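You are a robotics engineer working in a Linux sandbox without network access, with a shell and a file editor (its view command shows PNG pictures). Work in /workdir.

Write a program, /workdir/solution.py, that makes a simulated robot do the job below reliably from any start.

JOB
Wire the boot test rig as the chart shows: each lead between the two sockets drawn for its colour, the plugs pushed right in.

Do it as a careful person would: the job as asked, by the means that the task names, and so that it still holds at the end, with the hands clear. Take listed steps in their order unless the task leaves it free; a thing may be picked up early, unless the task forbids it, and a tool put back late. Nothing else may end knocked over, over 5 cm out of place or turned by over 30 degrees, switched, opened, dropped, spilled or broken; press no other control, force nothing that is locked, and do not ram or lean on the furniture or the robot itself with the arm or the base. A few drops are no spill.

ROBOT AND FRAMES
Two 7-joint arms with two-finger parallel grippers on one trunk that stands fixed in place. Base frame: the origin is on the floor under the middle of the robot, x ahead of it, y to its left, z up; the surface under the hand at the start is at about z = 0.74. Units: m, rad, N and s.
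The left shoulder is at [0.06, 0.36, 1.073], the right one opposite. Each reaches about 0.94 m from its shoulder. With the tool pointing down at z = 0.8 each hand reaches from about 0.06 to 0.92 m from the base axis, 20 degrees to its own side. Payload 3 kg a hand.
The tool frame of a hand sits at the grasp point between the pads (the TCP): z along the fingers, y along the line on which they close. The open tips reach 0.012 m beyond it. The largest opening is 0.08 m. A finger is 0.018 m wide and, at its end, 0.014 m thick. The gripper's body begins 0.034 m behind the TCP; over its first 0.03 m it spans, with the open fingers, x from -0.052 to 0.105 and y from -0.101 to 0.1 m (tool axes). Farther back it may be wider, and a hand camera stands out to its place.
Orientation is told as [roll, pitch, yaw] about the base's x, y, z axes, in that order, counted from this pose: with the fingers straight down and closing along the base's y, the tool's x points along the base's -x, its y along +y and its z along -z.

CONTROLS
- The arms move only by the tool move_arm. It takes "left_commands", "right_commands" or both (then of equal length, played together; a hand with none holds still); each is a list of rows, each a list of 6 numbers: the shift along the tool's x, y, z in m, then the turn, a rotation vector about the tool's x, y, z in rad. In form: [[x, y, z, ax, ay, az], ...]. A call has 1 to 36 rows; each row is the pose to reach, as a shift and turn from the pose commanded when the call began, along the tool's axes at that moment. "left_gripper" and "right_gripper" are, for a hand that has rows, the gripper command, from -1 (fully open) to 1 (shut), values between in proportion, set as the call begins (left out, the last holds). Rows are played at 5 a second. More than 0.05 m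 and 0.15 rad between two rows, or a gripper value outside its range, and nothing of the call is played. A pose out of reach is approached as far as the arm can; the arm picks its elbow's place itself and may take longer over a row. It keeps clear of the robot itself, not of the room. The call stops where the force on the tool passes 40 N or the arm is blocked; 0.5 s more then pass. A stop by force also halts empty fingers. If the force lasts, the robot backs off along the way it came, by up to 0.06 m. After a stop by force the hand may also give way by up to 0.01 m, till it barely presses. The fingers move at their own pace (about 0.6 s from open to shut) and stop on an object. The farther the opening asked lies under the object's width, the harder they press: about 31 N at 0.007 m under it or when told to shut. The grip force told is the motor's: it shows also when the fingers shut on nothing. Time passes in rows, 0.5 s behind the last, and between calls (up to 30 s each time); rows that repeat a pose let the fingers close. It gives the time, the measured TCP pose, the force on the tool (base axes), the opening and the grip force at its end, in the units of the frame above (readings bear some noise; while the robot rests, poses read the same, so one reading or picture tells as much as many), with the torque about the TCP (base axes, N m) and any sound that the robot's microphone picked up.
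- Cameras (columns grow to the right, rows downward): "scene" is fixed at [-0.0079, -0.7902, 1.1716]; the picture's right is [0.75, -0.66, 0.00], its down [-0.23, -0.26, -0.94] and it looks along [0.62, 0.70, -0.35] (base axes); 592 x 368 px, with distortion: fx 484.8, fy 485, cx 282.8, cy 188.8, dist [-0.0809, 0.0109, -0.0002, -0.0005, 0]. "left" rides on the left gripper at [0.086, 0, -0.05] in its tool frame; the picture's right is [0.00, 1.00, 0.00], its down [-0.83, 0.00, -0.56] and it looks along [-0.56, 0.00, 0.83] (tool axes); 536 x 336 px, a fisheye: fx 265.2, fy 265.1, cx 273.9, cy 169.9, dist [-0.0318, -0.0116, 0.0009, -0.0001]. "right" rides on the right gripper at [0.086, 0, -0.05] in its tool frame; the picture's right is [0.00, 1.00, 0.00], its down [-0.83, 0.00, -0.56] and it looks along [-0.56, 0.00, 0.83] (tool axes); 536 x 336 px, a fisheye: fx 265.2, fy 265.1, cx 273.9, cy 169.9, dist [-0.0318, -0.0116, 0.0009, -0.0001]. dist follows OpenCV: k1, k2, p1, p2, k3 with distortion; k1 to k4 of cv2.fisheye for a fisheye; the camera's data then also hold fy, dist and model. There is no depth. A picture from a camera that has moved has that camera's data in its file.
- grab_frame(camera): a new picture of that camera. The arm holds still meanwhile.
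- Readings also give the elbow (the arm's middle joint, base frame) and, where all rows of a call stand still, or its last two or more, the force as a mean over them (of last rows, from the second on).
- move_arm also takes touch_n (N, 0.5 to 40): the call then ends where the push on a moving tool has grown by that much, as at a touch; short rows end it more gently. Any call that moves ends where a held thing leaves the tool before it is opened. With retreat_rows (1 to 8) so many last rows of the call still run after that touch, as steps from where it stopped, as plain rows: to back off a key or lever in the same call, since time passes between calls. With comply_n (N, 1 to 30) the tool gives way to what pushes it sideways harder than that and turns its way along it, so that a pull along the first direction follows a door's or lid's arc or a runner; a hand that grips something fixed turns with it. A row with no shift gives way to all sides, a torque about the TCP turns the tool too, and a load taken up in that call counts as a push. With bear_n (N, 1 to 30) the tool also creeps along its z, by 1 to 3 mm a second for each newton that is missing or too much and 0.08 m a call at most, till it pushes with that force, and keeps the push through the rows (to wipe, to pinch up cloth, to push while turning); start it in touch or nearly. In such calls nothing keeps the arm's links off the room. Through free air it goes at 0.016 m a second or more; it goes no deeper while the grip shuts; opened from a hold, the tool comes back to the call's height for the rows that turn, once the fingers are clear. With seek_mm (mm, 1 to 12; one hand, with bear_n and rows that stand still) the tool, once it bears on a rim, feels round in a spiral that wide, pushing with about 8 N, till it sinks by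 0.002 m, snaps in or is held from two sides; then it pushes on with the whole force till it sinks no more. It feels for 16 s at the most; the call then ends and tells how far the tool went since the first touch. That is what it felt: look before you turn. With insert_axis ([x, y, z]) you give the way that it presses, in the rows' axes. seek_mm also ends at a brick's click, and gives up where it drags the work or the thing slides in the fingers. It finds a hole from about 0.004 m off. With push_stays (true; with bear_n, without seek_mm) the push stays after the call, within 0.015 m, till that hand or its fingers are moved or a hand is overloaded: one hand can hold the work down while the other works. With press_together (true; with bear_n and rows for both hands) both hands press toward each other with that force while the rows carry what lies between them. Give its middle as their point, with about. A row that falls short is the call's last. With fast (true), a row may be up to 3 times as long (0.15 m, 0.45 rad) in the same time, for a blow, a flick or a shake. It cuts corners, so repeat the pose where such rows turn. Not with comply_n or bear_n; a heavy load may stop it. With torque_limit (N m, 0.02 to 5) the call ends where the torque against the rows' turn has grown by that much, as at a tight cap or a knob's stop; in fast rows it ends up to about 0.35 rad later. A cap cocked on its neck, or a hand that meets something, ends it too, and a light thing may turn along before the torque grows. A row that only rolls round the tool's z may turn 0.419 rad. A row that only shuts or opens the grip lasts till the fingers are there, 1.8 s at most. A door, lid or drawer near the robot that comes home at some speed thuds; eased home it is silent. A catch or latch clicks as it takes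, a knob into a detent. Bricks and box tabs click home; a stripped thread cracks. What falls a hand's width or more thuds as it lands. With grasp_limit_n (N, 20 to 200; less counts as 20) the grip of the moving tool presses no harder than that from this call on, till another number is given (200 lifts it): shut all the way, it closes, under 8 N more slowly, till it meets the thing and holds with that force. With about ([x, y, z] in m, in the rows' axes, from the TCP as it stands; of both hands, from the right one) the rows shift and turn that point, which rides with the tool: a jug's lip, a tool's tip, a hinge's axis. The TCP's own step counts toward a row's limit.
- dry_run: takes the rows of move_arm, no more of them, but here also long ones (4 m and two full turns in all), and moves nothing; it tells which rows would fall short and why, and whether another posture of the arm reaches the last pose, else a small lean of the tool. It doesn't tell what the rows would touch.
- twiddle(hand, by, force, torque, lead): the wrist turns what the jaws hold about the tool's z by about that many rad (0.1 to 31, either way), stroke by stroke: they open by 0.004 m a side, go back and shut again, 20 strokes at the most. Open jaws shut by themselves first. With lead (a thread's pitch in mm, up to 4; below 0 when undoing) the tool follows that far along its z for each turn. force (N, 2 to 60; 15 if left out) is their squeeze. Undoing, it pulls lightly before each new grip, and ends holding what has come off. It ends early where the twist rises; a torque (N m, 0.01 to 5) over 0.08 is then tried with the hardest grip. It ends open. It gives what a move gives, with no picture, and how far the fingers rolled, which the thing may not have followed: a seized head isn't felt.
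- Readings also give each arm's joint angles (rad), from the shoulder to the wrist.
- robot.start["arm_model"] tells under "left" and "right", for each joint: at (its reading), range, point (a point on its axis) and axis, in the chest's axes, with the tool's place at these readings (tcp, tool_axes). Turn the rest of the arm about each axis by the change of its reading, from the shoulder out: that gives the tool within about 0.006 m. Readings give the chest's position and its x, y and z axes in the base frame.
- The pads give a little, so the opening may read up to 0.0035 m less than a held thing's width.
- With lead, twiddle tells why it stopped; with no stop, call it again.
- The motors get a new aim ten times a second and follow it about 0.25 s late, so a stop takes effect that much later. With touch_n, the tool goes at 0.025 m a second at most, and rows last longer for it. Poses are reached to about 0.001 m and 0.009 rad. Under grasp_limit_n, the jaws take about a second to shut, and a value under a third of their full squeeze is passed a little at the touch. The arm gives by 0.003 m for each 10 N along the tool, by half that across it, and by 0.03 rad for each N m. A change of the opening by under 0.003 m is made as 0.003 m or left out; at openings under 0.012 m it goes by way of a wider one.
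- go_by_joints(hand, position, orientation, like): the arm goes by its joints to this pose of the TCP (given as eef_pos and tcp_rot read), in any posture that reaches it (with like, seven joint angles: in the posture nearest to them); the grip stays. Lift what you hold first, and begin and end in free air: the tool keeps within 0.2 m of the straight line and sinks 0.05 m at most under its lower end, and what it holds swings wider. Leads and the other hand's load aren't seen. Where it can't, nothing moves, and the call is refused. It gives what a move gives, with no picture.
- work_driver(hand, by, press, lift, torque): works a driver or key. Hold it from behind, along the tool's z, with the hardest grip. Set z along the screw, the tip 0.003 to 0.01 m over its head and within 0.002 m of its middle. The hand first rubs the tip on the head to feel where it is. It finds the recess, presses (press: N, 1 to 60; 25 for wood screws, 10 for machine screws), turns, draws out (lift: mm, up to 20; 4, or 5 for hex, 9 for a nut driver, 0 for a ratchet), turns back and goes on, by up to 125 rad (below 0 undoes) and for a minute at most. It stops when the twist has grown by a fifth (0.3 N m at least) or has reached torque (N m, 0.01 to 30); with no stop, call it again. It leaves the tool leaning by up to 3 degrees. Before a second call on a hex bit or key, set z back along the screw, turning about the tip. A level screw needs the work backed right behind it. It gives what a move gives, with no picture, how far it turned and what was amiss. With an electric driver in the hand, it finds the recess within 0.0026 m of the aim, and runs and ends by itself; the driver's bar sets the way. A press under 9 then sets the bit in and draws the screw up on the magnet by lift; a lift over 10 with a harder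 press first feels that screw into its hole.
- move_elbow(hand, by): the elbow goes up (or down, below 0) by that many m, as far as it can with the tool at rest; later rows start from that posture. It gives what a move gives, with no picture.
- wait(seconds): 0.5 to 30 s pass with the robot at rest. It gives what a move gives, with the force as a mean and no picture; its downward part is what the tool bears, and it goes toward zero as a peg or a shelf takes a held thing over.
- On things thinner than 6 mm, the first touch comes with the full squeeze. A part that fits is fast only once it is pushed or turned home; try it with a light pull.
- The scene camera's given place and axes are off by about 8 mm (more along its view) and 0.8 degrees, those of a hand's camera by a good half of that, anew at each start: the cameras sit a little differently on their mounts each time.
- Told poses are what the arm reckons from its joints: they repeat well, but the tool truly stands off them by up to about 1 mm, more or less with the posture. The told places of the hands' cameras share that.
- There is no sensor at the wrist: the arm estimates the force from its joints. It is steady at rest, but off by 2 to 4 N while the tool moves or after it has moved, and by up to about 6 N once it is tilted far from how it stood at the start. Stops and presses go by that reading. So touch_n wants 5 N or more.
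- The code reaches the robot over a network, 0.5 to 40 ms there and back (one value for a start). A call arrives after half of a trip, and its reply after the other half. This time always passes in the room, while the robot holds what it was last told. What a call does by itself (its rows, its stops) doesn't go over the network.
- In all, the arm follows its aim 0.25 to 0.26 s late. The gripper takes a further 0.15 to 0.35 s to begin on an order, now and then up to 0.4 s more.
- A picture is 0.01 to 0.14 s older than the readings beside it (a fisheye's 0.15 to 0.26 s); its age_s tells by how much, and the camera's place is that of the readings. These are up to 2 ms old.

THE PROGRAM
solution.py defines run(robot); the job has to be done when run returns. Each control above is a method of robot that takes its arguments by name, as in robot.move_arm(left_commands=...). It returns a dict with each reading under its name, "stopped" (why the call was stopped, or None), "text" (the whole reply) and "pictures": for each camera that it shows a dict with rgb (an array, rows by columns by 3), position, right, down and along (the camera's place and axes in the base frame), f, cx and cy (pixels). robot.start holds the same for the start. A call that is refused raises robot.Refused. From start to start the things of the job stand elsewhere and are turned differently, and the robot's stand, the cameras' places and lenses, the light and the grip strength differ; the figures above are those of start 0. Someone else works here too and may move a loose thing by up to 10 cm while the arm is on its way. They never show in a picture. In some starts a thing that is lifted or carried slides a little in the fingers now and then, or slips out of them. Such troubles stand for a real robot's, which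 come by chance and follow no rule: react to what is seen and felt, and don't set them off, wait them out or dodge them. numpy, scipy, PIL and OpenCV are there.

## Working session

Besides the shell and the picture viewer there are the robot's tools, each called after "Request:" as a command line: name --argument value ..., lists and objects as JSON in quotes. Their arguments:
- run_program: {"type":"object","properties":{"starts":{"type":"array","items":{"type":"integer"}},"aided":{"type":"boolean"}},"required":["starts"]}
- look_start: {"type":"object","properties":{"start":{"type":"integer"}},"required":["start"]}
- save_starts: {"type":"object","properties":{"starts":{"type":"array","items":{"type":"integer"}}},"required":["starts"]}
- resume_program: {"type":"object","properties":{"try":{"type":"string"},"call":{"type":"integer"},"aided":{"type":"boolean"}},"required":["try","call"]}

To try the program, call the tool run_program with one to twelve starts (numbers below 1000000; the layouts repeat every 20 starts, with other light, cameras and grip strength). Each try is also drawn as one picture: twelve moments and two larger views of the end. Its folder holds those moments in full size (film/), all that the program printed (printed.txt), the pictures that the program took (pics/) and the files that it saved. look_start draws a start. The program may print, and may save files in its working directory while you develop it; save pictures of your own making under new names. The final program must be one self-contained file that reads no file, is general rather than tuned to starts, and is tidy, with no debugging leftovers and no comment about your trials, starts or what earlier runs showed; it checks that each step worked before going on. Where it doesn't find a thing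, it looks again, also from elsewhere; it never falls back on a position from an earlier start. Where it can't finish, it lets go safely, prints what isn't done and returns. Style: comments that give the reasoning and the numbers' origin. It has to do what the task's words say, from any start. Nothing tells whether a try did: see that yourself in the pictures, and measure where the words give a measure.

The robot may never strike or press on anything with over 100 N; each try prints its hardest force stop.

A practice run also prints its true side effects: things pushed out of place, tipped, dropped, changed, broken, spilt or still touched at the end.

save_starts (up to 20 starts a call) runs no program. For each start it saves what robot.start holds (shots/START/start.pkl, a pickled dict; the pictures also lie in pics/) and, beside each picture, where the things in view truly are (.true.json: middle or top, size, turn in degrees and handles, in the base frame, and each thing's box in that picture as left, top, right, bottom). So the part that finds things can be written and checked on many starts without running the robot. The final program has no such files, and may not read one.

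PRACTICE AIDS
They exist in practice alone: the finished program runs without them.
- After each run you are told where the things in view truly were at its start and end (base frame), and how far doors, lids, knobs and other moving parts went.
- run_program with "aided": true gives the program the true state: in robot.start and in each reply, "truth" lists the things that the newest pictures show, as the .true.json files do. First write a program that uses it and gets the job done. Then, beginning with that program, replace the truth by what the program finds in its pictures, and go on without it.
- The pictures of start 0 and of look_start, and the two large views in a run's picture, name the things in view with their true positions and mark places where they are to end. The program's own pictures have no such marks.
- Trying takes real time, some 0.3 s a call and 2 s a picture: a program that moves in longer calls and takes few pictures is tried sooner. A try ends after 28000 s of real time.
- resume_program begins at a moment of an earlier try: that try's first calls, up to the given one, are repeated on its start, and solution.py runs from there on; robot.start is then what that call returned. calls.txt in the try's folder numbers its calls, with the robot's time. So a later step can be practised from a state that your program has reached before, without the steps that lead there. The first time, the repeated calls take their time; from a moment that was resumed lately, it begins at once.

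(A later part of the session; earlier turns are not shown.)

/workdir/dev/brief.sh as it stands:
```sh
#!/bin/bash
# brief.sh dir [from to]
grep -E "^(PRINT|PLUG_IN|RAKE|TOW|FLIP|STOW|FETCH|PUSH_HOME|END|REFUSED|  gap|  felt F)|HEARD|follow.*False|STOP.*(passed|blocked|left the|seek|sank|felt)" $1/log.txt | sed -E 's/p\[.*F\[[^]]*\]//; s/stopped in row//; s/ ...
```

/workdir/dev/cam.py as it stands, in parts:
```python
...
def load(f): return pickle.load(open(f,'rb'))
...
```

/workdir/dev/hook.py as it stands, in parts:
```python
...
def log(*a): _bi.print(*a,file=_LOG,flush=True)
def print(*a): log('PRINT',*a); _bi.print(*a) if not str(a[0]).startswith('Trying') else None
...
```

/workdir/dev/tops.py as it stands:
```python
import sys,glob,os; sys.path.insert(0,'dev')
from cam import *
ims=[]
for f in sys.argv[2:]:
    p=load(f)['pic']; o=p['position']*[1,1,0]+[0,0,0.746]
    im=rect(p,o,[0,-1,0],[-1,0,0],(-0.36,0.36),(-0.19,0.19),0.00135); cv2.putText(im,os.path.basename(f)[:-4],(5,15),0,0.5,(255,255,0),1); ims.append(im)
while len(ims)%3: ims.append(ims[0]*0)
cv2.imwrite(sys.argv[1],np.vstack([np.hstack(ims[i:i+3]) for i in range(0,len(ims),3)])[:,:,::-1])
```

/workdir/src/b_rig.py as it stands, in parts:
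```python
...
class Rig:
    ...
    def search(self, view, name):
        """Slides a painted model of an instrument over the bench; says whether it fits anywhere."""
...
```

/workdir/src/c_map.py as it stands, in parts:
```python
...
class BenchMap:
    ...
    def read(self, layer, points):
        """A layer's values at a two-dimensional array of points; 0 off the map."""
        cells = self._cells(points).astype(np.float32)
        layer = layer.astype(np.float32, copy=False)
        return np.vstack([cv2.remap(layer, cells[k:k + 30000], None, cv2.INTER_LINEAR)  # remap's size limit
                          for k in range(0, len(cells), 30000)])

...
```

View /workdir/v/a.png

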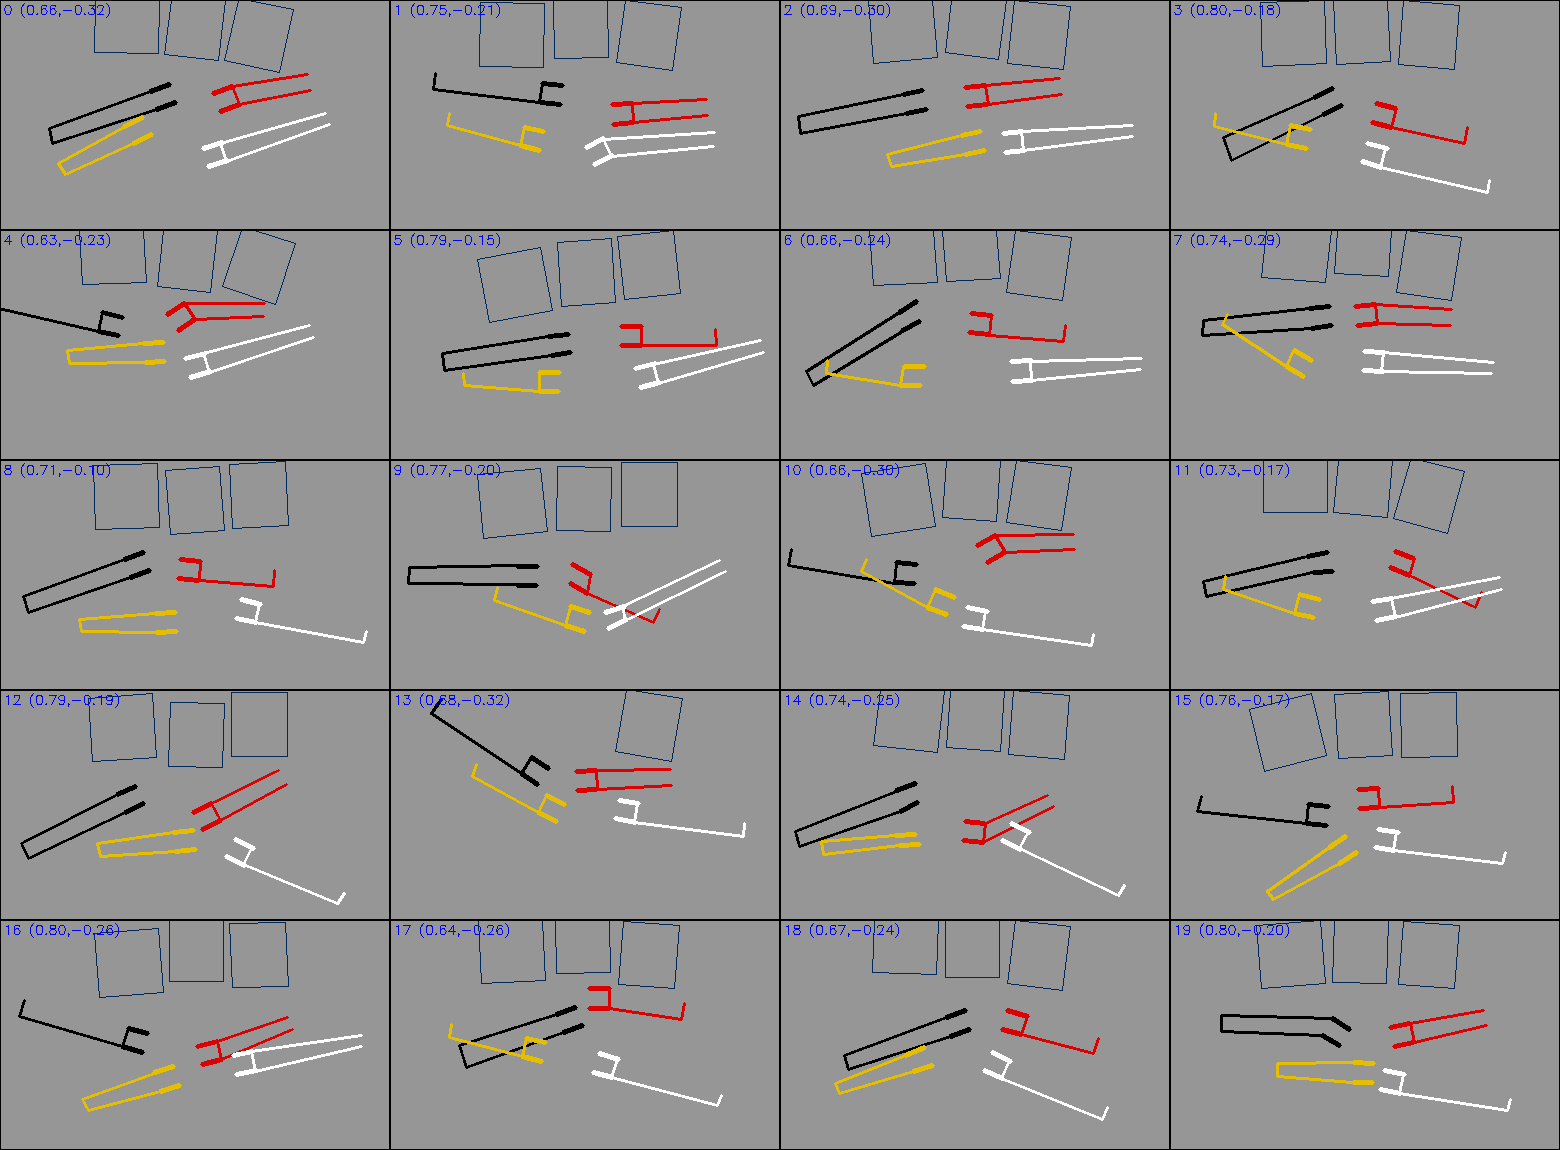

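```bash
cd /workdir && python -c "
import json;d=json.load(open('shots/17/pics/000_scene.true.json'));print([(t['name'],t['centre']) for t in d['things'] if 'plug' not in t['name']])"; grep -n -B3 -A32 "^PRESS" runs/009_start1/log.txt | sed -n 1,1p; grep -n "LIMIT\|passed its limit" runs/009_start*/log.txt | cut -c1-260 | head
```

```text
[('black lead', [0.424, 0.101, 0.745]), ('red lead', [0.517, -0.258, 0.743]), ('yellow lead', [0.433, 0.156, 0.743]), ('white lead', [0.316, -0.306, 0.739]), ('bench supply', [0.654, 0.088, 0.787]), ('boot dock', [0.642, -0.255, 0.774]), ('ammeter', [0.676, -0.091, 0.782]), ('wire spool', [0.903, 0.412, 0.755])]
92-  #57 108.8 l n4  p[0.6347, -0.1887, 0.7819] r[-0.0, -0.43, -0.16] F[1.8, 0.7, -0.6] w0.0106  
runs/009_start1/log.txt:107:  #70 123.1 l n2  p[0.6785, -0.205, 0.782] r[-0.0, -0.43, -0.15] F[-2.4, 3.5, 1.4] w0.0108  STOP 2 (left): the force on the tool passed its limit at 103 N (the readings are from after the stop)
runs/009_start1/log.txt:444:  #289 527.2 l n2  p[0.6837, -0.0433, 0.7854] r[0.01, -0.44, 0.02] F[-1.3, -0.8, 0.4] w0.0108  STOP 2 (left): the force on the tool passed its limit at 69 N (the readings are from after the stop)
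runs/009_start1/log.txt:463:  #305 549.3 l n2  p[0.6518, -0.0447, 0.7796] r[0.01, -0.42, 0.01] F[0.1, 1.5, 1.7] w0.0065  STOP 2 (left): the force on the tool passed its limit at 40 N (the readings are from after the stop)
runs/009_start1/log.txt:516:  #342 597.0 l n2  p[0.6515, -0.044, 0.7834] r[0.01, -0.42, 0.01] F[-1.9, 1.4, 1.4] w0.0047  STOP 2 (left): the force on the tool passed its limit at 43 N (the readings are from after the stop)
runs/009_start1/log.txt:537:  #358 619.0 l n2  p[0.6519, -0.0442, 0.7795] r[0.0, -0.42, 0.01] F[-2.2, 1.5, 1.0] w0.0065  STOP 2 (left): the force on the tool passed its limit at 40 N (the readings are from after the stop)
runs/009_start1/log.txt:644:  #433 716.3 l n2  p[0.6517, -0.0436, 0.7787] r[0.01, -0.42, 0.0] F[0.2, 3.5, 2.5] w0.0065  STOP 2 (left): the force on the tool passed its limit at 40 N (the readings are from after the stop)
runs/009_start1/log.txt:676:  #454 742.1 l n2  p[0.6517, -0.0442, 0.7806] r[0.0, -0.43, 0.01] F[-5.0, 4.1, 3.5] w0.0063  STOP 2 (left): the force on the tool passed its limit at 40 N (the readings are from after the stop)
runs/009_start1/log.txt:753:  #510 815.0 l n2  p[0.6504, -0.0453, 0.7862] r[0.01, -0.41, 0.0] F[-11.3, 1.7, 4.3] w0.0029  STOP 2 (left): the force on the tool passed its limit at 41 N (the readings are from after the stop)
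runs/009_start1/log.txt:785:  #531 842.3 l n2  p[0.6517, -0.0442, 0.782] r[0.01, -0.43, 0.01] F[-1.9, 3.8, 2.5] w0.0055  STOP 2 (left): the force on the tool passed its limit at 41 N (the readings are from after the stop)
runs/009_start1/log.txt:806:  #547 863.9 l n2  p[0.6514, -0.044, 0.7826] r[0.0, -0.42, 0.01] F[-3.8, 3.7, 3.1] w0.0053  STOP 2 (left): the force on the tool passed its limit at 41 N (the readings are from after the stop)
```

```bash
cd /workdir && for s in 0 5 8 4 6; do echo "== $s"; dev/brief.sh runs/009_start$s 2 30 | cut -c1-95; done
```

```text
== 0
PLUG_IN <black [0.483, -0.081] -70 s1.18 n48> left (dock -) +snap@95.1
TOW <black [0.54, -0.067] -56 s1.17 n31> 0.07 left 0.0130
PLUG_IN <black [0.502, 0.05] -1 s1.00 n29> left (supply -) +snap@188.8
RAKE <red [0.481, -0.247] 113 s1.04 n50>  right 
TOW <red [0.446, -0.233] 100 s1.10 n50> 0.07 right 0.0130
PLUG_IN <red [0.496, -0.053] 26 s1.16 n26> right (supply +) +snap@317.6
PLUG_IN <red [0.538, -0.22] -13 s1.04 n22> right (ammeter A) +snap@365.3
PLUG_IN <yellow [0.4, -0.021] -63 s1.19 n50> left (dock +) +snap@426.6
TOW <yellow [0.44, -0.008] 49 s1.20 n50> 0.07 left 0.0130
TOW <yellow [0.479, -0.191] -25 s1.15 n31> 0.07 left 0.0130
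PLUG_IN <yellow [0.487, -0.083] -18 s1.00 n50> left (ammeter COM) +snap@578.9
PLUG_IN <white [0.337, -0.214] 110 s1.13 n47> right (supply USB) +snap@635.2
TOW <white [0.39, -0.188] 134 s1.14 n50> 0.07 right 0.0130
PLUG_IN <white [0.452, -0.307] 8 s1.14 n50> right (dock USB) +snap@720.9
  gap (dock USB) white -1 -> 0.0020 true [0.6, -1.4, -1.0]
  gap (dock USB) white -1 -> 0.0020 true [0.6, -1.4, -1.0]
PRINT All eight plugs are home.
END sim 763.3 calls 413 cpu 49
== 5
RAKE <black [0.567, 0.072] -82 s1.18 n45>  left 
PLUG_IN <black [0.541, 0.07] -90 s1.19 n45> left (dock -)
  #76 129.1 l n2   w0.0104  STOP 2 (left): LIMIT 64 N 
  gap (dock -) black 1 -> 0.0080 true [7.8, -0.4, 1.0]
PUSH_HOME (dock -) black 0.0080
  gap (dock -) black 1 -> 0.0050 true [4.9, 0.9, 1.0]
  gap (dock -) black -1 -> 0.0050 true [4.9, 0.9, 1.0]
PUSH_HOME (dock -) black 0.0050
  gap (dock -) black 1 -> 0.0050 true [4.9, 0.9, 1.0]
  gap (dock -) black -1 -> 0.0050 true [4.9, 0.9, 1.0]
! the black plug stands out by 5 mm
  gap (dock -) black 1 -> 0.0050 true [4.9, 0.9, 1.0]
  gap (dock -) black -1 -> 0.0050 true [4.9, 0.9, 1.0]
PUSH_HOME (dock -) black 0.0050
  gap (dock -) black 1 -> 0.0025 true [1.9, 1.2, 0.0]
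  gap (dock -) black -1 -> 0.0020 true [1.9, 1.2, 0.0]
PUSH_HOME (dock -) black 0.0035 +snap@226.4
TOW <black [0.62, 0.082] -24 s1.16 n25> 0.07 left 0.0130
PLUG_IN <black [0.535, 0.175] 27 s1.04 n41> left (supply -) +snap@319.0
TOW <red [0.589, -0.11] 89 s1.15 n50> 0.07 right 0.0210
PLUG_IN <red [0.572, 0.08] 27 s1.09 n30> right (supply +) +snap@425.7
TOW <red [0.655, -0.08] -20 s0.95 n29> 0.07 right 0.0130
PLUG_IN <red [0.647, 0.029] 14 s0.96 n26> right (ammeter A) +snap@514.2
TOW <yellow [0.486, 0.091] -51 s1.05 n50> 0.25 left 0.0130
TOW <yellow [0.524, 0.108] 42 s1.10 n28> 0.25 left 0.0130
TOW <yellow [0.571, 0.031] 29 s1.20 n26> 0.25 left 0.0130
PLUG_IN <yellow [0.583, -0.077] 10 s1.13 n23> left (dock +) +snap@686.9
TOW <yellow [0.585, -0.004] 26 s1.10 n34> 0.07 left 0.0130
PLUG_IN <yellow [0.612, -0.054] -8 s1.15 n23> left (ammeter COM) +snap@766.1
== 8
PLUG_IN <black [0.509, 0.201] -71 s1.18 n48> left (dock -) +snap@91.5
TOW <black [0.571, 0.207] 37 s1.07 n33> 0.07 left 0.0130
PLUG_IN <black [0.497, 0.262] 32 s0.99 n50> left (supply -) +snap@183.4
PLUG_IN <red [0.496, 0.073] 84 s1.15 n50> right (supply +) +snap@241.9
TOW <red [0.581, 0.113] 15 s0.95 n24> 0.07 right 0.0130
  #143 289.6 r n7   w0.0127 HEARD thud 
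PLUG_IN <red [0.549, -0.008] -36 s0.95 n36> right (ammeter A) +snap@338.2
PLUG_IN <yellow [0.365, 0.136] -89 s1.19 n50> left (dock +) +snap@393.8
TOW <yellow [0.428, 0.14] -3 s0.96 n50> 0.07 left 0.0130
PLUG_IN <yellow [0.543, 0.036] -47 s1.19 n32> left (ammeter COM) +snap@478.9
PLUG_IN <white [0.392, -0.067] 78 s1.14 n46> right (dock USB) +snap@539.2
TOW <white [0.443, -0.076] 99 s1.13 n49> 0.07 right 0.0130
PLUG_IN <white [0.478, 0.303] 49 s1.13 n47> left (supply USB) +snap@646.8
  gap (supply USB) white 1 -> 0.0020 true [1.6, -0.4, -1.0]
  gap (supply USB) white 1 -> 0.0020 true [1.6, -0.4, -1.0]
PRINT All eight plugs are home.
END sim 684.0 calls 357 cpu 49
== 4
TOW <black [0.462, 0.156] -103 s1.17 n45> 0.07 left 0.0130
TOW <black [0.458, -0.152] -17 s1.00 n50> 0.07 left 0.0210
PLUG_IN <black [0.461, -0.101] -18 s0.96 n50> left (dock -)
  gap (dock -) black 1 -> 0.0030 true [3.1, 0.4, 0.0]
PUSH_HOME (dock -) black 0.0035 +snap@219.2
TOW <black [0.581, 0.043] 23 s0.85 n30> 0.07 left 0.0130
PLUG_IN <black [0.481, 0.213] 46 s1.01 n36> right (supply -) +snap@328.4
RAKE <red [0.485, -0.047] 124 s1.16 n50>  right 
RAKE <red [0.525, -0.021] 124 s1.13 n50>  right 
TOW <red [0.468, -0.029] 138 s1.14 n50> 0.07 right 0.0130
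PLUG_IN <red [0.47, -0.017] -84 s1.16 n47> right (ammeter A)
  gap (ammeter A) red -1 -> 0.0110 true [0.5, -0.6, 0.0]
PUSH_HOME (ammeter A) red 0.0110 +snap@503.2
! no loose red plug is in sight
! no loose red plug is in sight
! no loose red plug is in sight
! no loose red plug is in sight
PLUG_IN <yellow [0.39, 0.04] -87 s1.17 n50> left (dock +) +snap@595.9
TOW <yellow [0.457, 0.034] 27 s1.07 n50> 0.25 left 0.0130
PLUG_IN <yellow [0.496, -0.023] -3 s1.02 n26> left (ammeter COM) +snap@683.7
TOW <white [0.375, -0.079] 94 s1.13 n46> 0.07 right 0.0130
PLUG_IN <white [0.459, 0.182] 22 s1.14 n34> right (supply USB)
  gap (supply USB) white -1 -> None true [2.6, 2.3, 0.0]
  gap (supply USB) white 1 -> 0.0135 true [2.6, 2.3, 0.0]
PUSH_HOME (supply USB) white 0.0135 +snap@824.9
TOW <white [0.406, -0.065] 106 s1.10 n50> 0.25 right 0.0130
  #463 856.4 r n36 {'touch_n': 10.0}  w0.0  STOP 33 (right): the held thing left the tool
TOW <white [0.447, -0.134] 28 s1.13 n50> 0.07 right 0.0130
PLUG_IN <white [0.44, -0.242] -34 s1.13 n50> right (dock USB)
== 6
PLUG_IN <black [0.507, 0.087] -62 s1.19 n39> left (dock -) +snap@90.4
TOW <black [0.593, 0.075] -37 s0.86 n28> 0.07 left 0.0130
PLUG_IN <black [0.503, 0.167] 3 s0.99 n44> left (supply -) +snap@185.1
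TOW <red [0.489, -0.092] 84 s1.13 n49> 0.07 right 0.0210
PLUG_IN <red [0.496, 0.053] 14 s0.99 n50> right (supply +) +snap@288.6
TOW <red [0.588, 0.005] 24 s1.05 n25> 0.07 right 0.0130
PLUG_IN <red [0.543, -0.093] -10 s0.93 n25> right (ammeter A) +snap@376.3
PLUG_IN <yellow [0.338, -0.069] -98 s1.09 n50> left (ammeter COM) +snap@441.1
! no loose yellow plug is in sight
! no loose yellow plug is in sight
! no loose yellow plug is in sight
! no loose yellow plug is in sight
! no loose yellow plug is in sight
! no loose yellow plug is in sight
! no loose yellow plug is in sight
PLUG_IN <white [0.373, -0.195] 93 s1.14 n45> right (supply USB) +snap@671.0
PLUG_IN <white [0.436, -0.198] -40 s1.14 n50> right (dock USB) +snap@717.2
! no loose yellow plug is in sight
! no loose yellow plug is in sight
! no loose yellow plug is in sight
! no loose yellow plug is in sight
! no loose yellow plug is in sight
! no loose yellow plug is in sight
! no loose yellow plug is in sight
! no loose yellow plug is in sight
! no loose yellow plug is in sight
END sim 1003.1 calls 602 cpu 82
```

```bash
cd /workdir && python dev/tops.py v/a.png $(ls runs/009_start0/*overview.pkl | head -9) $(ls runs/009_start8/*overview.pkl | head -9)
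```

```text
(no output)
```

View /workdir/v/a.png

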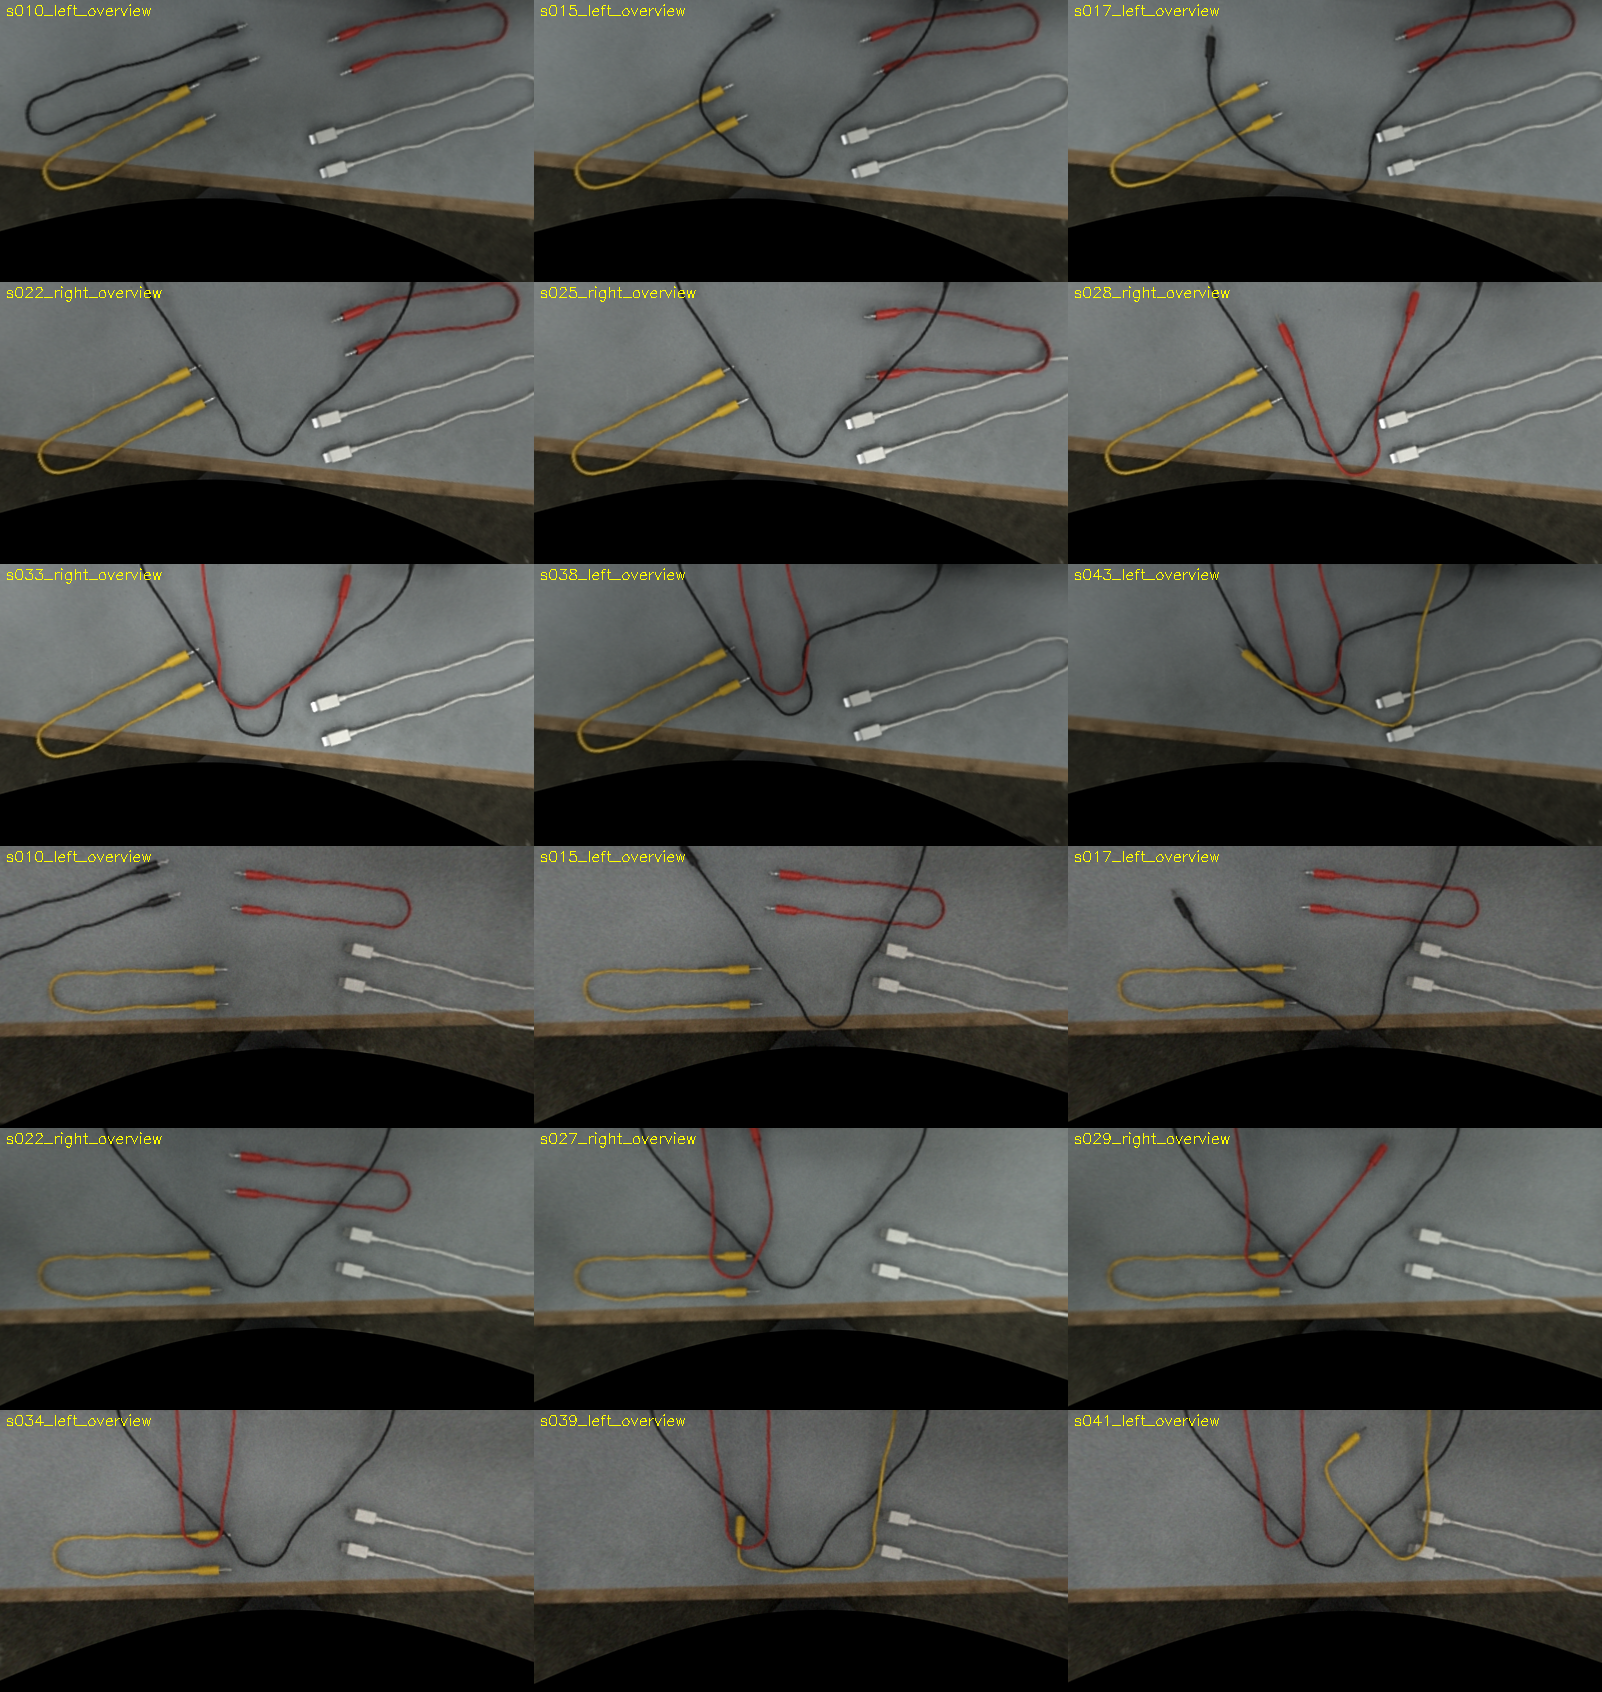

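```bash
cd /workdir && sed -n 93,112p runs/009_start1/log.txt | cut -c1-170; echo; sed -n 432,448p runs/009_start1/log.txt | cut -c1-170; echo; grep -n -B16 -A5 "limit at 64" runs/009_start5/log.txt | cut -c1-170
```

```text
  #58 111.6 l n24 {'touch_n': 6.0} p[0.6429, -0.1903, 0.7822] r[-0.0, -0.43, -0.16] F[2.1, 0.4, 0.2] w0.0106  STOP 11 (left): touch
  felt True [ 4.2 -0.1  0.2]
PRESS -0.1608 0.0709 0.0000
  #59 112.5 l n2  p[0.6452, -0.1905, 0.7822] r[-0.0, -0.43, -0.16] F[-2.6, 2.5, 1.5] w0.0106  
  #60 113.5 l n2  p[0.6485, -0.1913, 0.7822] r[-0.0, -0.43, -0.16] F[-3.9, 2.5, 0.6] w0.0106  
  #61 114.4 l n2  p[0.65, -0.1917, 0.7825] r[-0.0, -0.43, -0.16] F[-12.8, 6.3, 2.3] w0.0106  
  #62 115.3 l n2  p[0.6532, -0.1931, 0.7817] r[-0.0, -0.43, -0.16] F[-15.4, 5.7, 2.3] w0.0106  
  #63 116.2 l n2  p[0.6583, -0.1935, 0.7815] r[-0.0, -0.43, -0.16] F[-9.6, 2.2, 1.0] w0.0106  
  #64 117.1 l n2  p[0.6624, -0.1944, 0.7816] r[-0.0, -0.43, -0.17] F[-9.1, 3.4, 2.5] w0.0106  
  #65 118.0 l n2  p[0.6662, -0.1952, 0.7814] r[-0.0, -0.43, -0.17] F[-11.3, 2.6, 3.2] w0.0106  
  #66 119.0 l n2  p[0.6671, -0.1972, 0.7814] r[-0.0, -0.42, -0.16] F[-15.4, 2.1, 2.2] w0.0108  
  #67 119.9 l n2  p[0.6685, -0.2, 0.7815] r[-0.0, -0.42, -0.16] F[-22.5, 0.7, 3.0] w0.0108  
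  #68 120.8 l n2  p[0.6714, -0.2016, 0.7816] r[-0.0, -0.42, -0.16] F[-23.7, -1.6, 1.9] w0.0108  
  #69 121.7 l n2  p[0.6764, -0.203, 0.7816] r[-0.0, -0.42, -0.16] F[-22.5, -3.0, 0.5] w0.011  
  #70 123.1 l n2  p[0.6785, -0.205, 0.782] r[-0.0, -0.43, -0.15] F[-2.4, 3.5, 1.4] w0.0108  STOP 2 (left): the force on the tool passed its limit at 103 N (the readings a
  #71 125.3 l n4 {'left_gripper': 0.4} p[0.6782, -0.2051, 0.7819] r[0.0, -0.43, -0.15] F[-0.1, 0.0, -2.1] w0.0239  
  #72 126.8 l n5  p[0.6789, -0.2046, 0.8213] r[0.0, -0.43, -0.16] F[2.1, -1.1, 0.0] w0.0239  
  #73 127.7 l n2  p[0.6787, -0.2046, 0.8751] r[0.0, -0.43, -0.16] F[1.8, -0.8, -0.9] w0.0239  
  #74 129.8 l n8  p[0.6449, -0.1405, 0.8866] r[-0.0, 0.08, -0.16] F[-0.5, 0.8, -0.8] w0.0239  
  #75 PIC s017_left_gap

  #279 515.9 l n26 {'touch_n': 6.0} p[0.6596, -0.037, 0.7822] r[-0.0, -0.43, 0.01] F[0.1, 0.7, -0.7] w0.0104  STOP 11 (left): touch
  #280 517.1 l n3  p[0.656, -0.0403, 0.7821] r[0.0, -0.44, 0.01] F[1.7, 1.5, -0.4] w0.0104  
  #281 519.8 l n24 {'touch_n': 6.0} p[0.6648, -0.0406, 0.7819] r[0.0, -0.44, 0.01] F[0.1, 1.1, -1.1] w0.0104  STOP 11 (left): touch
  felt True [ 4.5  0.1 -0.3]
PRESS 0.0106 0.0709 0.0000
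  #282 520.7 l n2  p[0.6653, -0.0407, 0.7814] r[0.01, -0.44, 0.01] F[-8.0, 2.3, 0.4] w0.0104  
  #283 521.7 l n2  p[0.6658, -0.0413, 0.7815] r[0.01, -0.43, 0.01] F[-18.1, 4.3, 3.8] w0.0104  
  #284 522.6 l n2  p[0.6672, -0.0416, 0.7813] r[0.01, -0.42, 0.01] F[-24.5, 5.0, 3.1] w0.0104  
  #285 523.5 l n2  p[0.6713, -0.0414, 0.7812] r[0.0, -0.42, 0.01] F[-23.7, 3.8, 3.3] w0.0104  
  #286 524.4 l n2  p[0.6759, -0.0416, 0.7812] r[0.01, -0.43, 0.01] F[-20.6, 2.0, 2.1] w0.0106  
  #287 525.3 l n2  p[0.6787, -0.0422, 0.7816] r[0.01, -0.44, 0.03] F[-24.2, 2.0, 2.6] w0.0106  
  #288 526.2 l n2  p[0.6832, -0.0426, 0.7834] r[0.02, -0.44, 0.04] F[-25.3, 0.2, 7.1] w0.011  
  #289 527.2 l n2  p[0.6837, -0.0433, 0.7854] r[0.01, -0.44, 0.02] F[-1.3, -0.8, 0.4] w0.0108  STOP 2 (left): the force on the tool passed its limit at 69 N (the readings
  #290 529.3 l n4 {'left_gripper': 0.4} p[0.6836, -0.0433, 0.7855] r[0.01, -0.44, 0.02] F[0.1, -0.6, 0.0] w0.0238  
  #291 530.8 l n5  p[0.6836, -0.0432, 0.8245] r[0.0, -0.44, 0.02] F[0.8, 1.1, -0.9] w0.0238  
  #292 531.7 l n2  p[0.6838, -0.0433, 0.8741] r[-0.0, -0.44, 0.02] F[0.8, -0.1, -0.7] w0.0238  
  #293 533.9 l n8  p[0.6581, 0.009, 0.8869] r[0.0, 0.08, 0.01] F[-1.9, 0.8, -0.6] w0.0238  

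97-  #62 116.1 l n22 {'touch_n': 6.0} p[0.6787, -0.1624, 0.7854] r[0.01, -0.44, 0.1] F[-0.9, 1.0, -0.8] w0.0104  STOP 13 (left): touch
98-  felt True [ 6.6 -0.6  1.9]
99-PRESS 0.1028 0.0709 0.0033
100-  #63 117.0 l n2  p[0.6792, -0.1625, 0.7854] r[0.01, -0.44, 0.1] F[-10.5, 2.9, 1.1] w0.01  
101-  #64 117.9 l n2  p[0.6795, -0.1627, 0.7845] r[0.01, -0.44, 0.1] F[-13.1, 4.8, 4.7] w0.01  
102-  #65 118.8 l n2  p[0.6795, -0.1627, 0.7845] r[0.01, -0.44, 0.1] F[-15.7, 4.7, 5.5] w0.01  
103-  #66 119.7 l n2  p[0.6807, -0.1633, 0.7848] r[0.01, -0.43, 0.1] F[-20.1, 3.2, 5.7] w0.0104  
104-  #67 120.6 l n2  p[0.681, -0.1636, 0.7847] r[0.01, -0.42, 0.1] F[-31.2, 4.9, 7.4] w0.01  
105-  #68 121.5 l n2  p[0.6811, -0.1637, 0.7847] r[0.01, -0.42, 0.1] F[-34.3, 4.8, 7.8] w0.01  
106-  #69 122.5 l n2  p[0.6823, -0.1636, 0.7848] r[0.01, -0.42, 0.1] F[-33.7, 2.8, 6.4] w0.01  
107-  #70 123.4 l n2  p[0.6835, -0.1633, 0.7853] r[0.0, -0.42, 0.09] F[-33.4, 2.2, 6.3] w0.01  
108-  #71 124.3 l n2  p[0.6857, -0.1628, 0.785] r[0.0, -0.42, 0.09] F[-31.1, 1.1, 5.9] w0.01  
109-  #72 125.2 l n2  p[0.6877, -0.1625, 0.7846] r[0.0, -0.42, 0.09] F[-32.1, 1.0, 6.4] w0.0104  
110-  #73 126.1 l n2  p[0.6907, -0.1615, 0.7842] r[0.0, -0.42, 0.09] F[-29.0, 1.0, 5.1] w0.0104  
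111-  #74 127.0 l n2  p[0.693, -0.1612, 0.7838] r[0.01, -0.42, 0.09] F[-30.3, 1.3, 4.2] w0.0104  
112-  #75 127.9 l n2  p[0.6952, -0.1607, 0.7835] r[0.0, -0.42, 0.09] F[-31.2, 1.0, 3.8] w0.0108  
113:  #76 129.1 l n2  p[0.6984, -0.16, 0.7843] r[0.0, -0.42, 0.1] F[-2.8, 1.2, 1.5] w0.0104  STOP 2 (left): the force on the tool passed its limit at 64 N (the readings a
114-  #77 130.8 l n4 {'left_gripper': 0.4} p[0.6986, -0.16, 0.783] r[0.0, -0.43, 0.09] F[-1.9, 0.4, -1.3] w0.0236  
115-  #78 132.3 l n5  p[0.6984, -0.1602, 0.8232] r[0.0, -0.43, 0.09] F[-0.8, -0.3, -1.2] w0.0236  
116-  #79 133.2 l n2  p[0.6985, -0.1594, 0.875] r[-0.0, -0.42, 0.1] F[-1.7, 0.6, -0.9] w0.0236  
117-  #80 135.3 l n8  p[0.6653, -0.1135, 0.888] r[-0.0, 0.08, 0.1] F[-1.1, 1.0, -0.7] w0.0236  
118-  #81 PIC s017_left_gap
```

```bash
cd /workdir && sed -n '84,86p;113,116p;449,452p' runs/009_start1/log.txt | cut -c1-150; cat > dev/ps.py <<'E'
# press summaries: depth(mm):force along/left/up
import sys,re,glob,numpy as np
for d in sys.argv[1:]:
    L=open(d+'/log.txt').read().split('\n'); print('==',d)
    for i,l in enumerate(L):
        if l.startswith('PRESS'):
            yaw=float(l.split()[1]); c,s=np.cos(yaw),np.sin(yaw); R=np.array([[c,-s,0],[s,c,0],[0,0,1]])
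            g=lambda l,k:np.array(eval(re.search(k+r'(\[[^]]*\])',l).group(1)))
            if not L[i-1].startswith('  felt'): continue
            d0=float(L[i-1].split('[')[1].split()[0]); p0=g(L[i-2],' p'); o=[]
            col=[x for x in L[:i] if x.startswith('INSERT')][-1][7:]
            for m in L[i+1:]:
                if 'gripper' in m or not m.startswith('  #'): break
                o.append('%.0f:%.0f%s'%(d0+((g(m,' p')-p0)@R)[0],-(g(m,' F')@R)[0],'*' if 'snap' in m else '!' if 'STOP' in m else ''))
                if 'snap' in m: break
            print(col[:16],' '.join(o))
E
python dev/ps.py runs/009_start{0,1,4,5,8}
```

```text
  #52 101.3 l n7  p[0.6101, -0.1852, 0.8119] r[0.0, -0.44, -0.15] F[1.0, -1.8, -1.1] w0.0106  
  #53 PIC s016_left_insert
  inhand [ 1.5 -0.2 -0.2] 90
  follow  dock -> True 0.93 dz -0.7 err -0.4 -0.9 0.7d
  gap (dock -) black 1 -> 0.0030 true [3.2, -1.8, 0.0]
PUSH_HOME (dock -) black 0.0035
  #77 132.3 l n7 {'left_gripper': 0.4} p[0.6451, -0.2019, 0.8744] r[0.0, -0.43, -0.1] F[2.1, 0.5, -0.2] w0.0239  
  #294 PIC s049_left_gap
  follow  ammeter -> True 0.92 dz -1.2 err -0.3 0.4 0.1d
  gap (ammeter COM) yellow 1 -> 0.0080 true [7.5, 0.3, 1.0]
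PUSH_HOME (ammeter COM) yellow 0.0080
== runs/009_start0
(dock -) black 5:8 5:8 5:16 5:16 5:18*
(supply -) black 5:8 5:10 5:21 5:20 5:23*
(supply +) red 6:3 6:6 6:12 6:11*
(ammeter A) red 6:5 6:5 6:13 6:13 6:15*
(dock +) yellow 5:8 5:9 5:16 5:18*
(ammeter COM) ye 5:12 5:18 5:21 5:14 5:23 5:16 5:17*
(supply USB) whi 2:8 2:10 2:15*
(dock USB) white 3:8 3:11 3:10 3:9*
== runs/009_start1
(dock -) black 4:3 4:4 4:14 4:16 4:10 4:10 4:12 4:16 4:22 4:23 4:22 4:3!
(supply -) black 6:4 6:7 6:10 6:13 6:19 6:21 6:29*
(ammeter A) red 7:6 7:8 7:16 7:17 7:26*
(supply +) red 12:9 12:12*
(dock +) yellow 10:8 10:11 10:19 10:22 10:26*
(ammeter COM) ye 5:8 5:18 5:24 5:24 5:21 5:24 5:25 5:1!
(supply USB) whi 4:11 4:12 4:14 4:13 4:12 4:15 4:16 4:16 4:15 4:18 4:18 4:19 4:18 4:17 4:26 4:7
== runs/009_start4
(dock -) black 6:9 6:7 6:14 6:16 6:17 6:17 6:17 6:20 6:16 6:15 6:14 6:23 6:31 6:32 6:31 6:32 6:32 6:7
(supply -) black 5:4 5:3 5:9 5:13 5:16*
(ammeter A) red 5:-0 5:4 5:4 5:4 5:5 5:6 5:7 5:12 5:15 5:18 5:17 5:24 5:22 5:28 5:35 5:8
(dock +) yellow 10:9 10:12 10:15*
(ammeter COM) ye 5:5 5:6 5:11 5:16 5:20*
(supply USB) whi 1:7 1:11 1:12 1:12 1:13 1:10 1:13 1:12 1:11 1:10 1:11 1:9 1:10 1:11 1:11 1:4
(dock USB) white 3:5 3:11 3:11 3:10 3:15 3:27 3:3!
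== runs/009_start5
(dock -) black 7:10 7:13 7:15 7:20 7:31 7:34 7:33 7:33 7:31 7:32 7:29 7:30 7:31 7:3!
(supply -) black 8:7 8:13 8:12 8:14*
(supply +) red 5:3 5:3 5:10 5:13 5:18*
(ammeter A) red 6:4 6:6 6:11 6:19 6:20*
(dock +) yellow 9:3 9:6 9:9 9:14*
(ammeter COM) ye 9:5 9:7 9:14 9:15 9:16*
(supply USB) whi 1:7 1:12 1:15*
(dock USB) white 1:9 1:12 1:16*
== runs/009_start8
(dock -) black 14:10 14:9*
(supply -) black 11:9 11:9*
(supply +) red 12:7 12:8*
(ammeter A) red 5:4 5:6 5:9 5:12 5:11 5:7 5:8 5:11 5:19 5:20*
(dock +) yellow 12:9 12:11*
(ammeter COM) ye 12:9 12:10 12:15*
(dock USB) white 2:10 2:13 2:14*
(supply USB) whi 3:8 3:12*
```

```bash
cd /workdir && sed -i 's/d0+((g(m,. p.)-p0)@R)\[0\]/d0+1000*((g(m," p")-p0)@R)[0]/' dev/ps.py; python dev/ps.py runs/009_start{1,4} | grep -v '\*$'; sed -n '455,463p;506,516p;529,537p' runs/009_start1/log.txt | cut -c1-112; grep "gap (ammeter COM" runs/009_start1/log.txt | cut -c30-90 | uniq | head -8
```

```text
== runs/009_start1
(dock -) black 7:3 10:4 11:14 15:16 20:10 24:10 28:12 29:16 31:22 34:23 39:22 42:3!
(ammeter COM) ye 5:8 5:18 7:24 11:24 16:21 18:24 23:25 23:1!
(supply USB) whi 5:11 8:12 12:14 15:13 19:12 23:15 26:16 30:16 35:15 37:18 41:18 44:19 49:18 52:17 56:26 53:7
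== runs/009_start4
(dock -) black 7:9 12:7 13:14 15:16 18:17 24:17 27:17 31:20 36:16 39:15 43:14 44:23 46:31 47:32 48:31 49:32 52:32 51:7
(ammeter A) red 8:-0 11:4 14:4 18:4 22:5 26:6 29:7 31:12 33:15 36:18 40:17 43:24 46:22 49:28 50:35 48:8
(supply USB) whi 2:7 4:11 8:12 12:12 14:13 19:10 23:13 26:12 31:11 35:10 38:11 43:9 46:10 50:11 55:11 54:4
(dock USB) white 5:5 8:11 11:11 15:10 17:15 17:27 17:3!
  #298 542.6 l n4 {'left_gripper': 1.0} p[0.6439, -0.0437, 0.7795] r[0.0, -0.43, 0.02] F[1.4, 1.6, -0.5] w0.0059
PRESS 0.0151 0.0510 -0.0030
  #299 543.5 l n2  p[0.645, -0.0445, 0.7784] r[0.0, -0.43, 0.02] F[-4.5, 1.2, -0.2] w0.0059  
  #300 544.4 l n2  p[0.6466, -0.0447, 0.7789] r[0.0, -0.43, 0.01] F[-12.3, 3.2, 2.4] w0.0059  
  #301 545.3 l n2  p[0.6474, -0.0449, 0.7801] r[0.0, -0.43, 0.01] F[-9.8, 0.8, -2.2] w0.0059  
  #302 546.2 l n2  p[0.6482, -0.0452, 0.7802] r[0.0, -0.42, 0.01] F[-19.9, 2.3, 0.2] w0.0059  
  #303 547.2 l n2  p[0.65, -0.045, 0.7799] r[0.0, -0.42, 0.01] F[-26.7, 4.7, 2.0] w0.0063  
  #304 548.1 l n2  p[0.6518, -0.045, 0.7799] r[0.0, -0.42, 0.01] F[-29.8, 4.3, 0.5] w0.0065  
  #305 549.3 l n2  p[0.6518, -0.0447, 0.7796] r[0.01, -0.42, 0.01] F[0.1, 1.5, 1.7] w0.0065  STOP 2 (left): the 
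  gap (ammeter COM) yellow -1 -> 0.0040 true [3.5, -0.7, 1.0]
PUSH_HOME (ammeter COM) yellow 0.0040
  #335 586.4 l n7 {'left_gripper': 0.4} p[0.6476, -0.0426, 0.8753] r[0.0, -0.43, 0.02] F[1.2, -0.6, 0.4] w0.0236
  #336 590.7 l n19 {'touch_n': 10.0} p[0.6489, -0.044, 0.7813] r[0.0, -0.43, 0.02] F[1.9, -0.4, 0.5] w0.0236  
  #337 592.5 l n4 {'left_gripper': 1.0} p[0.6488, -0.0437, 0.7814] r[0.0, -0.43, 0.02] F[1.7, -0.9, 0.5] w0.0055
PRESS 0.0141 0.0470 0.0000
  #338 593.4 l n2  p[0.6489, -0.0439, 0.7813] r[0.0, -0.43, 0.01] F[-7.5, 1.3, 2.7] w0.0053  
  #339 594.3 l n2  p[0.649, -0.0441, 0.7814] r[0.01, -0.42, 0.01] F[-19.2, 5.4, 5.5] w0.0053  
  #340 595.2 l n2  p[0.6515, -0.044, 0.7829] r[0.0, -0.42, 0.01] F[-23.9, 4.7, 8.1] w0.0051  
  #341 596.1 l n2  p[0.6516, -0.044, 0.7829] r[0.0, -0.42, 0.01] F[-32.8, 6.8, 9.9] w0.0051  
  #342 597.0 l n2  p[0.6515, -0.044, 0.7834] r[0.01, -0.42, 0.01] F[-1.9, 1.4, 1.4] w0.0047  STOP 2 (left): the 
  #351 607.9 l n7 {'left_gripper': 0.4} p[0.6489, -0.0433, 0.8756] r[0.0, -0.44, 0.02] F[1.1, -2.0, 0.2] w0.0236
  #352 612.4 l n20 {'touch_n': 10.0} p[0.6485, -0.0432, 0.7802] r[-0.0, -0.43, 0.01] F[1.6, -0.2, -0.1] w0.0236 
  #353 614.1 l n4 {'left_gripper': 1.0} p[0.6484, -0.0432, 0.7803] r[-0.0, -0.43, 0.01] F[1.4, 0.0, -0.2] w0.005
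PRESS 0.0133 0.0465 0.0000
  #354 615.0 l n2  p[0.6485, -0.0434, 0.7801] r[-0.0, -0.43, 0.01] F[-8.7, 2.5, 2.0] w0.0059  
  #355 615.9 l n2  p[0.6485, -0.0437, 0.7802] r[0.0, -0.43, 0.01] F[-17.9, 3.9, 3.6] w0.0059  
  #356 616.9 l n2  p[0.6497, -0.044, 0.7798] r[0.0, -0.42, 0.01] F[-26.7, 4.1, 4.8] w0.0061  
  #357 617.8 l n2  p[0.6518, -0.0441, 0.7795] r[0.0, -0.42, 0.01] F[-30.5, 5.2, 5.6] w0.0065  
  #358 619.0 l n2  p[0.6519, -0.0442, 0.7795] r[0.0, -0.42, 0.01] F[-2.2, 1.5, 1.0] w0.0065  STOP 2 (left): the 
-> 0.0080 true [7.5, 0.3, 1.0]
-> 0.0040 true [3.5, -0.7, 1.0]
 -> 0.0040 true [3.5, -0.7, 1.0]
-> 0.0040 true [3.5, -0.7, 1.0]
 -> 0.0040 true [3.5, -0.7, 1.0]
-> 0.0040 true [3.5, -0.7, 1.0]
 -> 0.0040 true [3.5, -0.7, 1.0]
-> 0.0040 true [3.5, -0.7, 1.0]
```

```bash
cd /workdir && cat > dev/ins.py <<'E'
# instrument moves over a run
import sys,glob,pickle,numpy as np
for d in sys.argv[1:]:
    last={}; first={}; out={}
    for f in sorted(glob.glob(d+'/s*.pkl')):
        for t in pickle.load(open(f,'rb'))['truth']:
            n=t['name']
            if n in('bench supply','ammeter','boot dock'):
                p=np.r_[np.array(t['centre'][:2])*1000,t['yaw']+90]; first.setdefault(n,p)
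                if n not in last or abs(p-last[n]).max()>2.5: out.setdefault(n,[]).append('%s(%d,%d,%d°)'%(f.split('/')[-1][1:4],*(p-first[n])[:2],p[2]) if n in last else 'x%d %d°'%(p[0],p[2])); last[n]=p
    print(d[-8:],' | '.join(n[-6:]+' '+' '.join(v) for n,v in sorted(out.items())))
E
python dev/ins.py runs/009_start*; ls runs/009_start1 | grep -v pkl; head -3 runs/009_start1/calls.txt; sed -n 58,60p runs/009_start1/calls.txt
```

```text
9_start0 mmeter x685 -6° | supply x696 -1° | t dock x662 -12° 063(5,-2,-8°)
9_start1 mmeter x776 1° | supply x754 -1° 037(-12,-15,11°) 049(-7,-14,13°) 094(21,-13,1°) | t dock x754 -8° 017(18,-8,-5°) 018(24,-8,0°)
9_start3 mmeter x813 3° 045(2,-6,8°) | supply x808 2° 039(-18,-13,13°) 045(-18,-19,18°) 046(-24,-21,18°) 060(-21,-19,16°) | t dock x803 -5° 045(1,4,-8°) 046(-2,5,-8°)
9_start4 mmeter x650 -6° 020(19,-2,3°) 042(40,-5,-6°) | supply x666 2° 042(5,0,5°) 076(43,-5,-5°) 078(46,-5,-6°) | t dock x632 -18° 020(28,-14,-15°) 021(30,-17,-12°) 087(37,-16,-6°)
9_start5 mmeter x771 4° | supply x740 11° | t dock x790 6°
9_start6 mmeter x704 3° | supply x694 3° | t dock x661 -8° 100(3,-2,-7°)
9_start7 mmeter x796 -3° | supply x783 -5° | t dock x741 -9° 125(45,0,-2°)
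9_start8 mmeter x695 4° 033(15,0,1°) | supply x704 2° | t dock x708 3°
calls.txt
film.png
log.txt
printed.txt
solution.py
1 1.2 s move_arm
2 4.5 s move_arm
3 7.0 s move_arm
58 111.6 s move_arm
59 112.5 s move_arm
60 113.5 s move_arm
```

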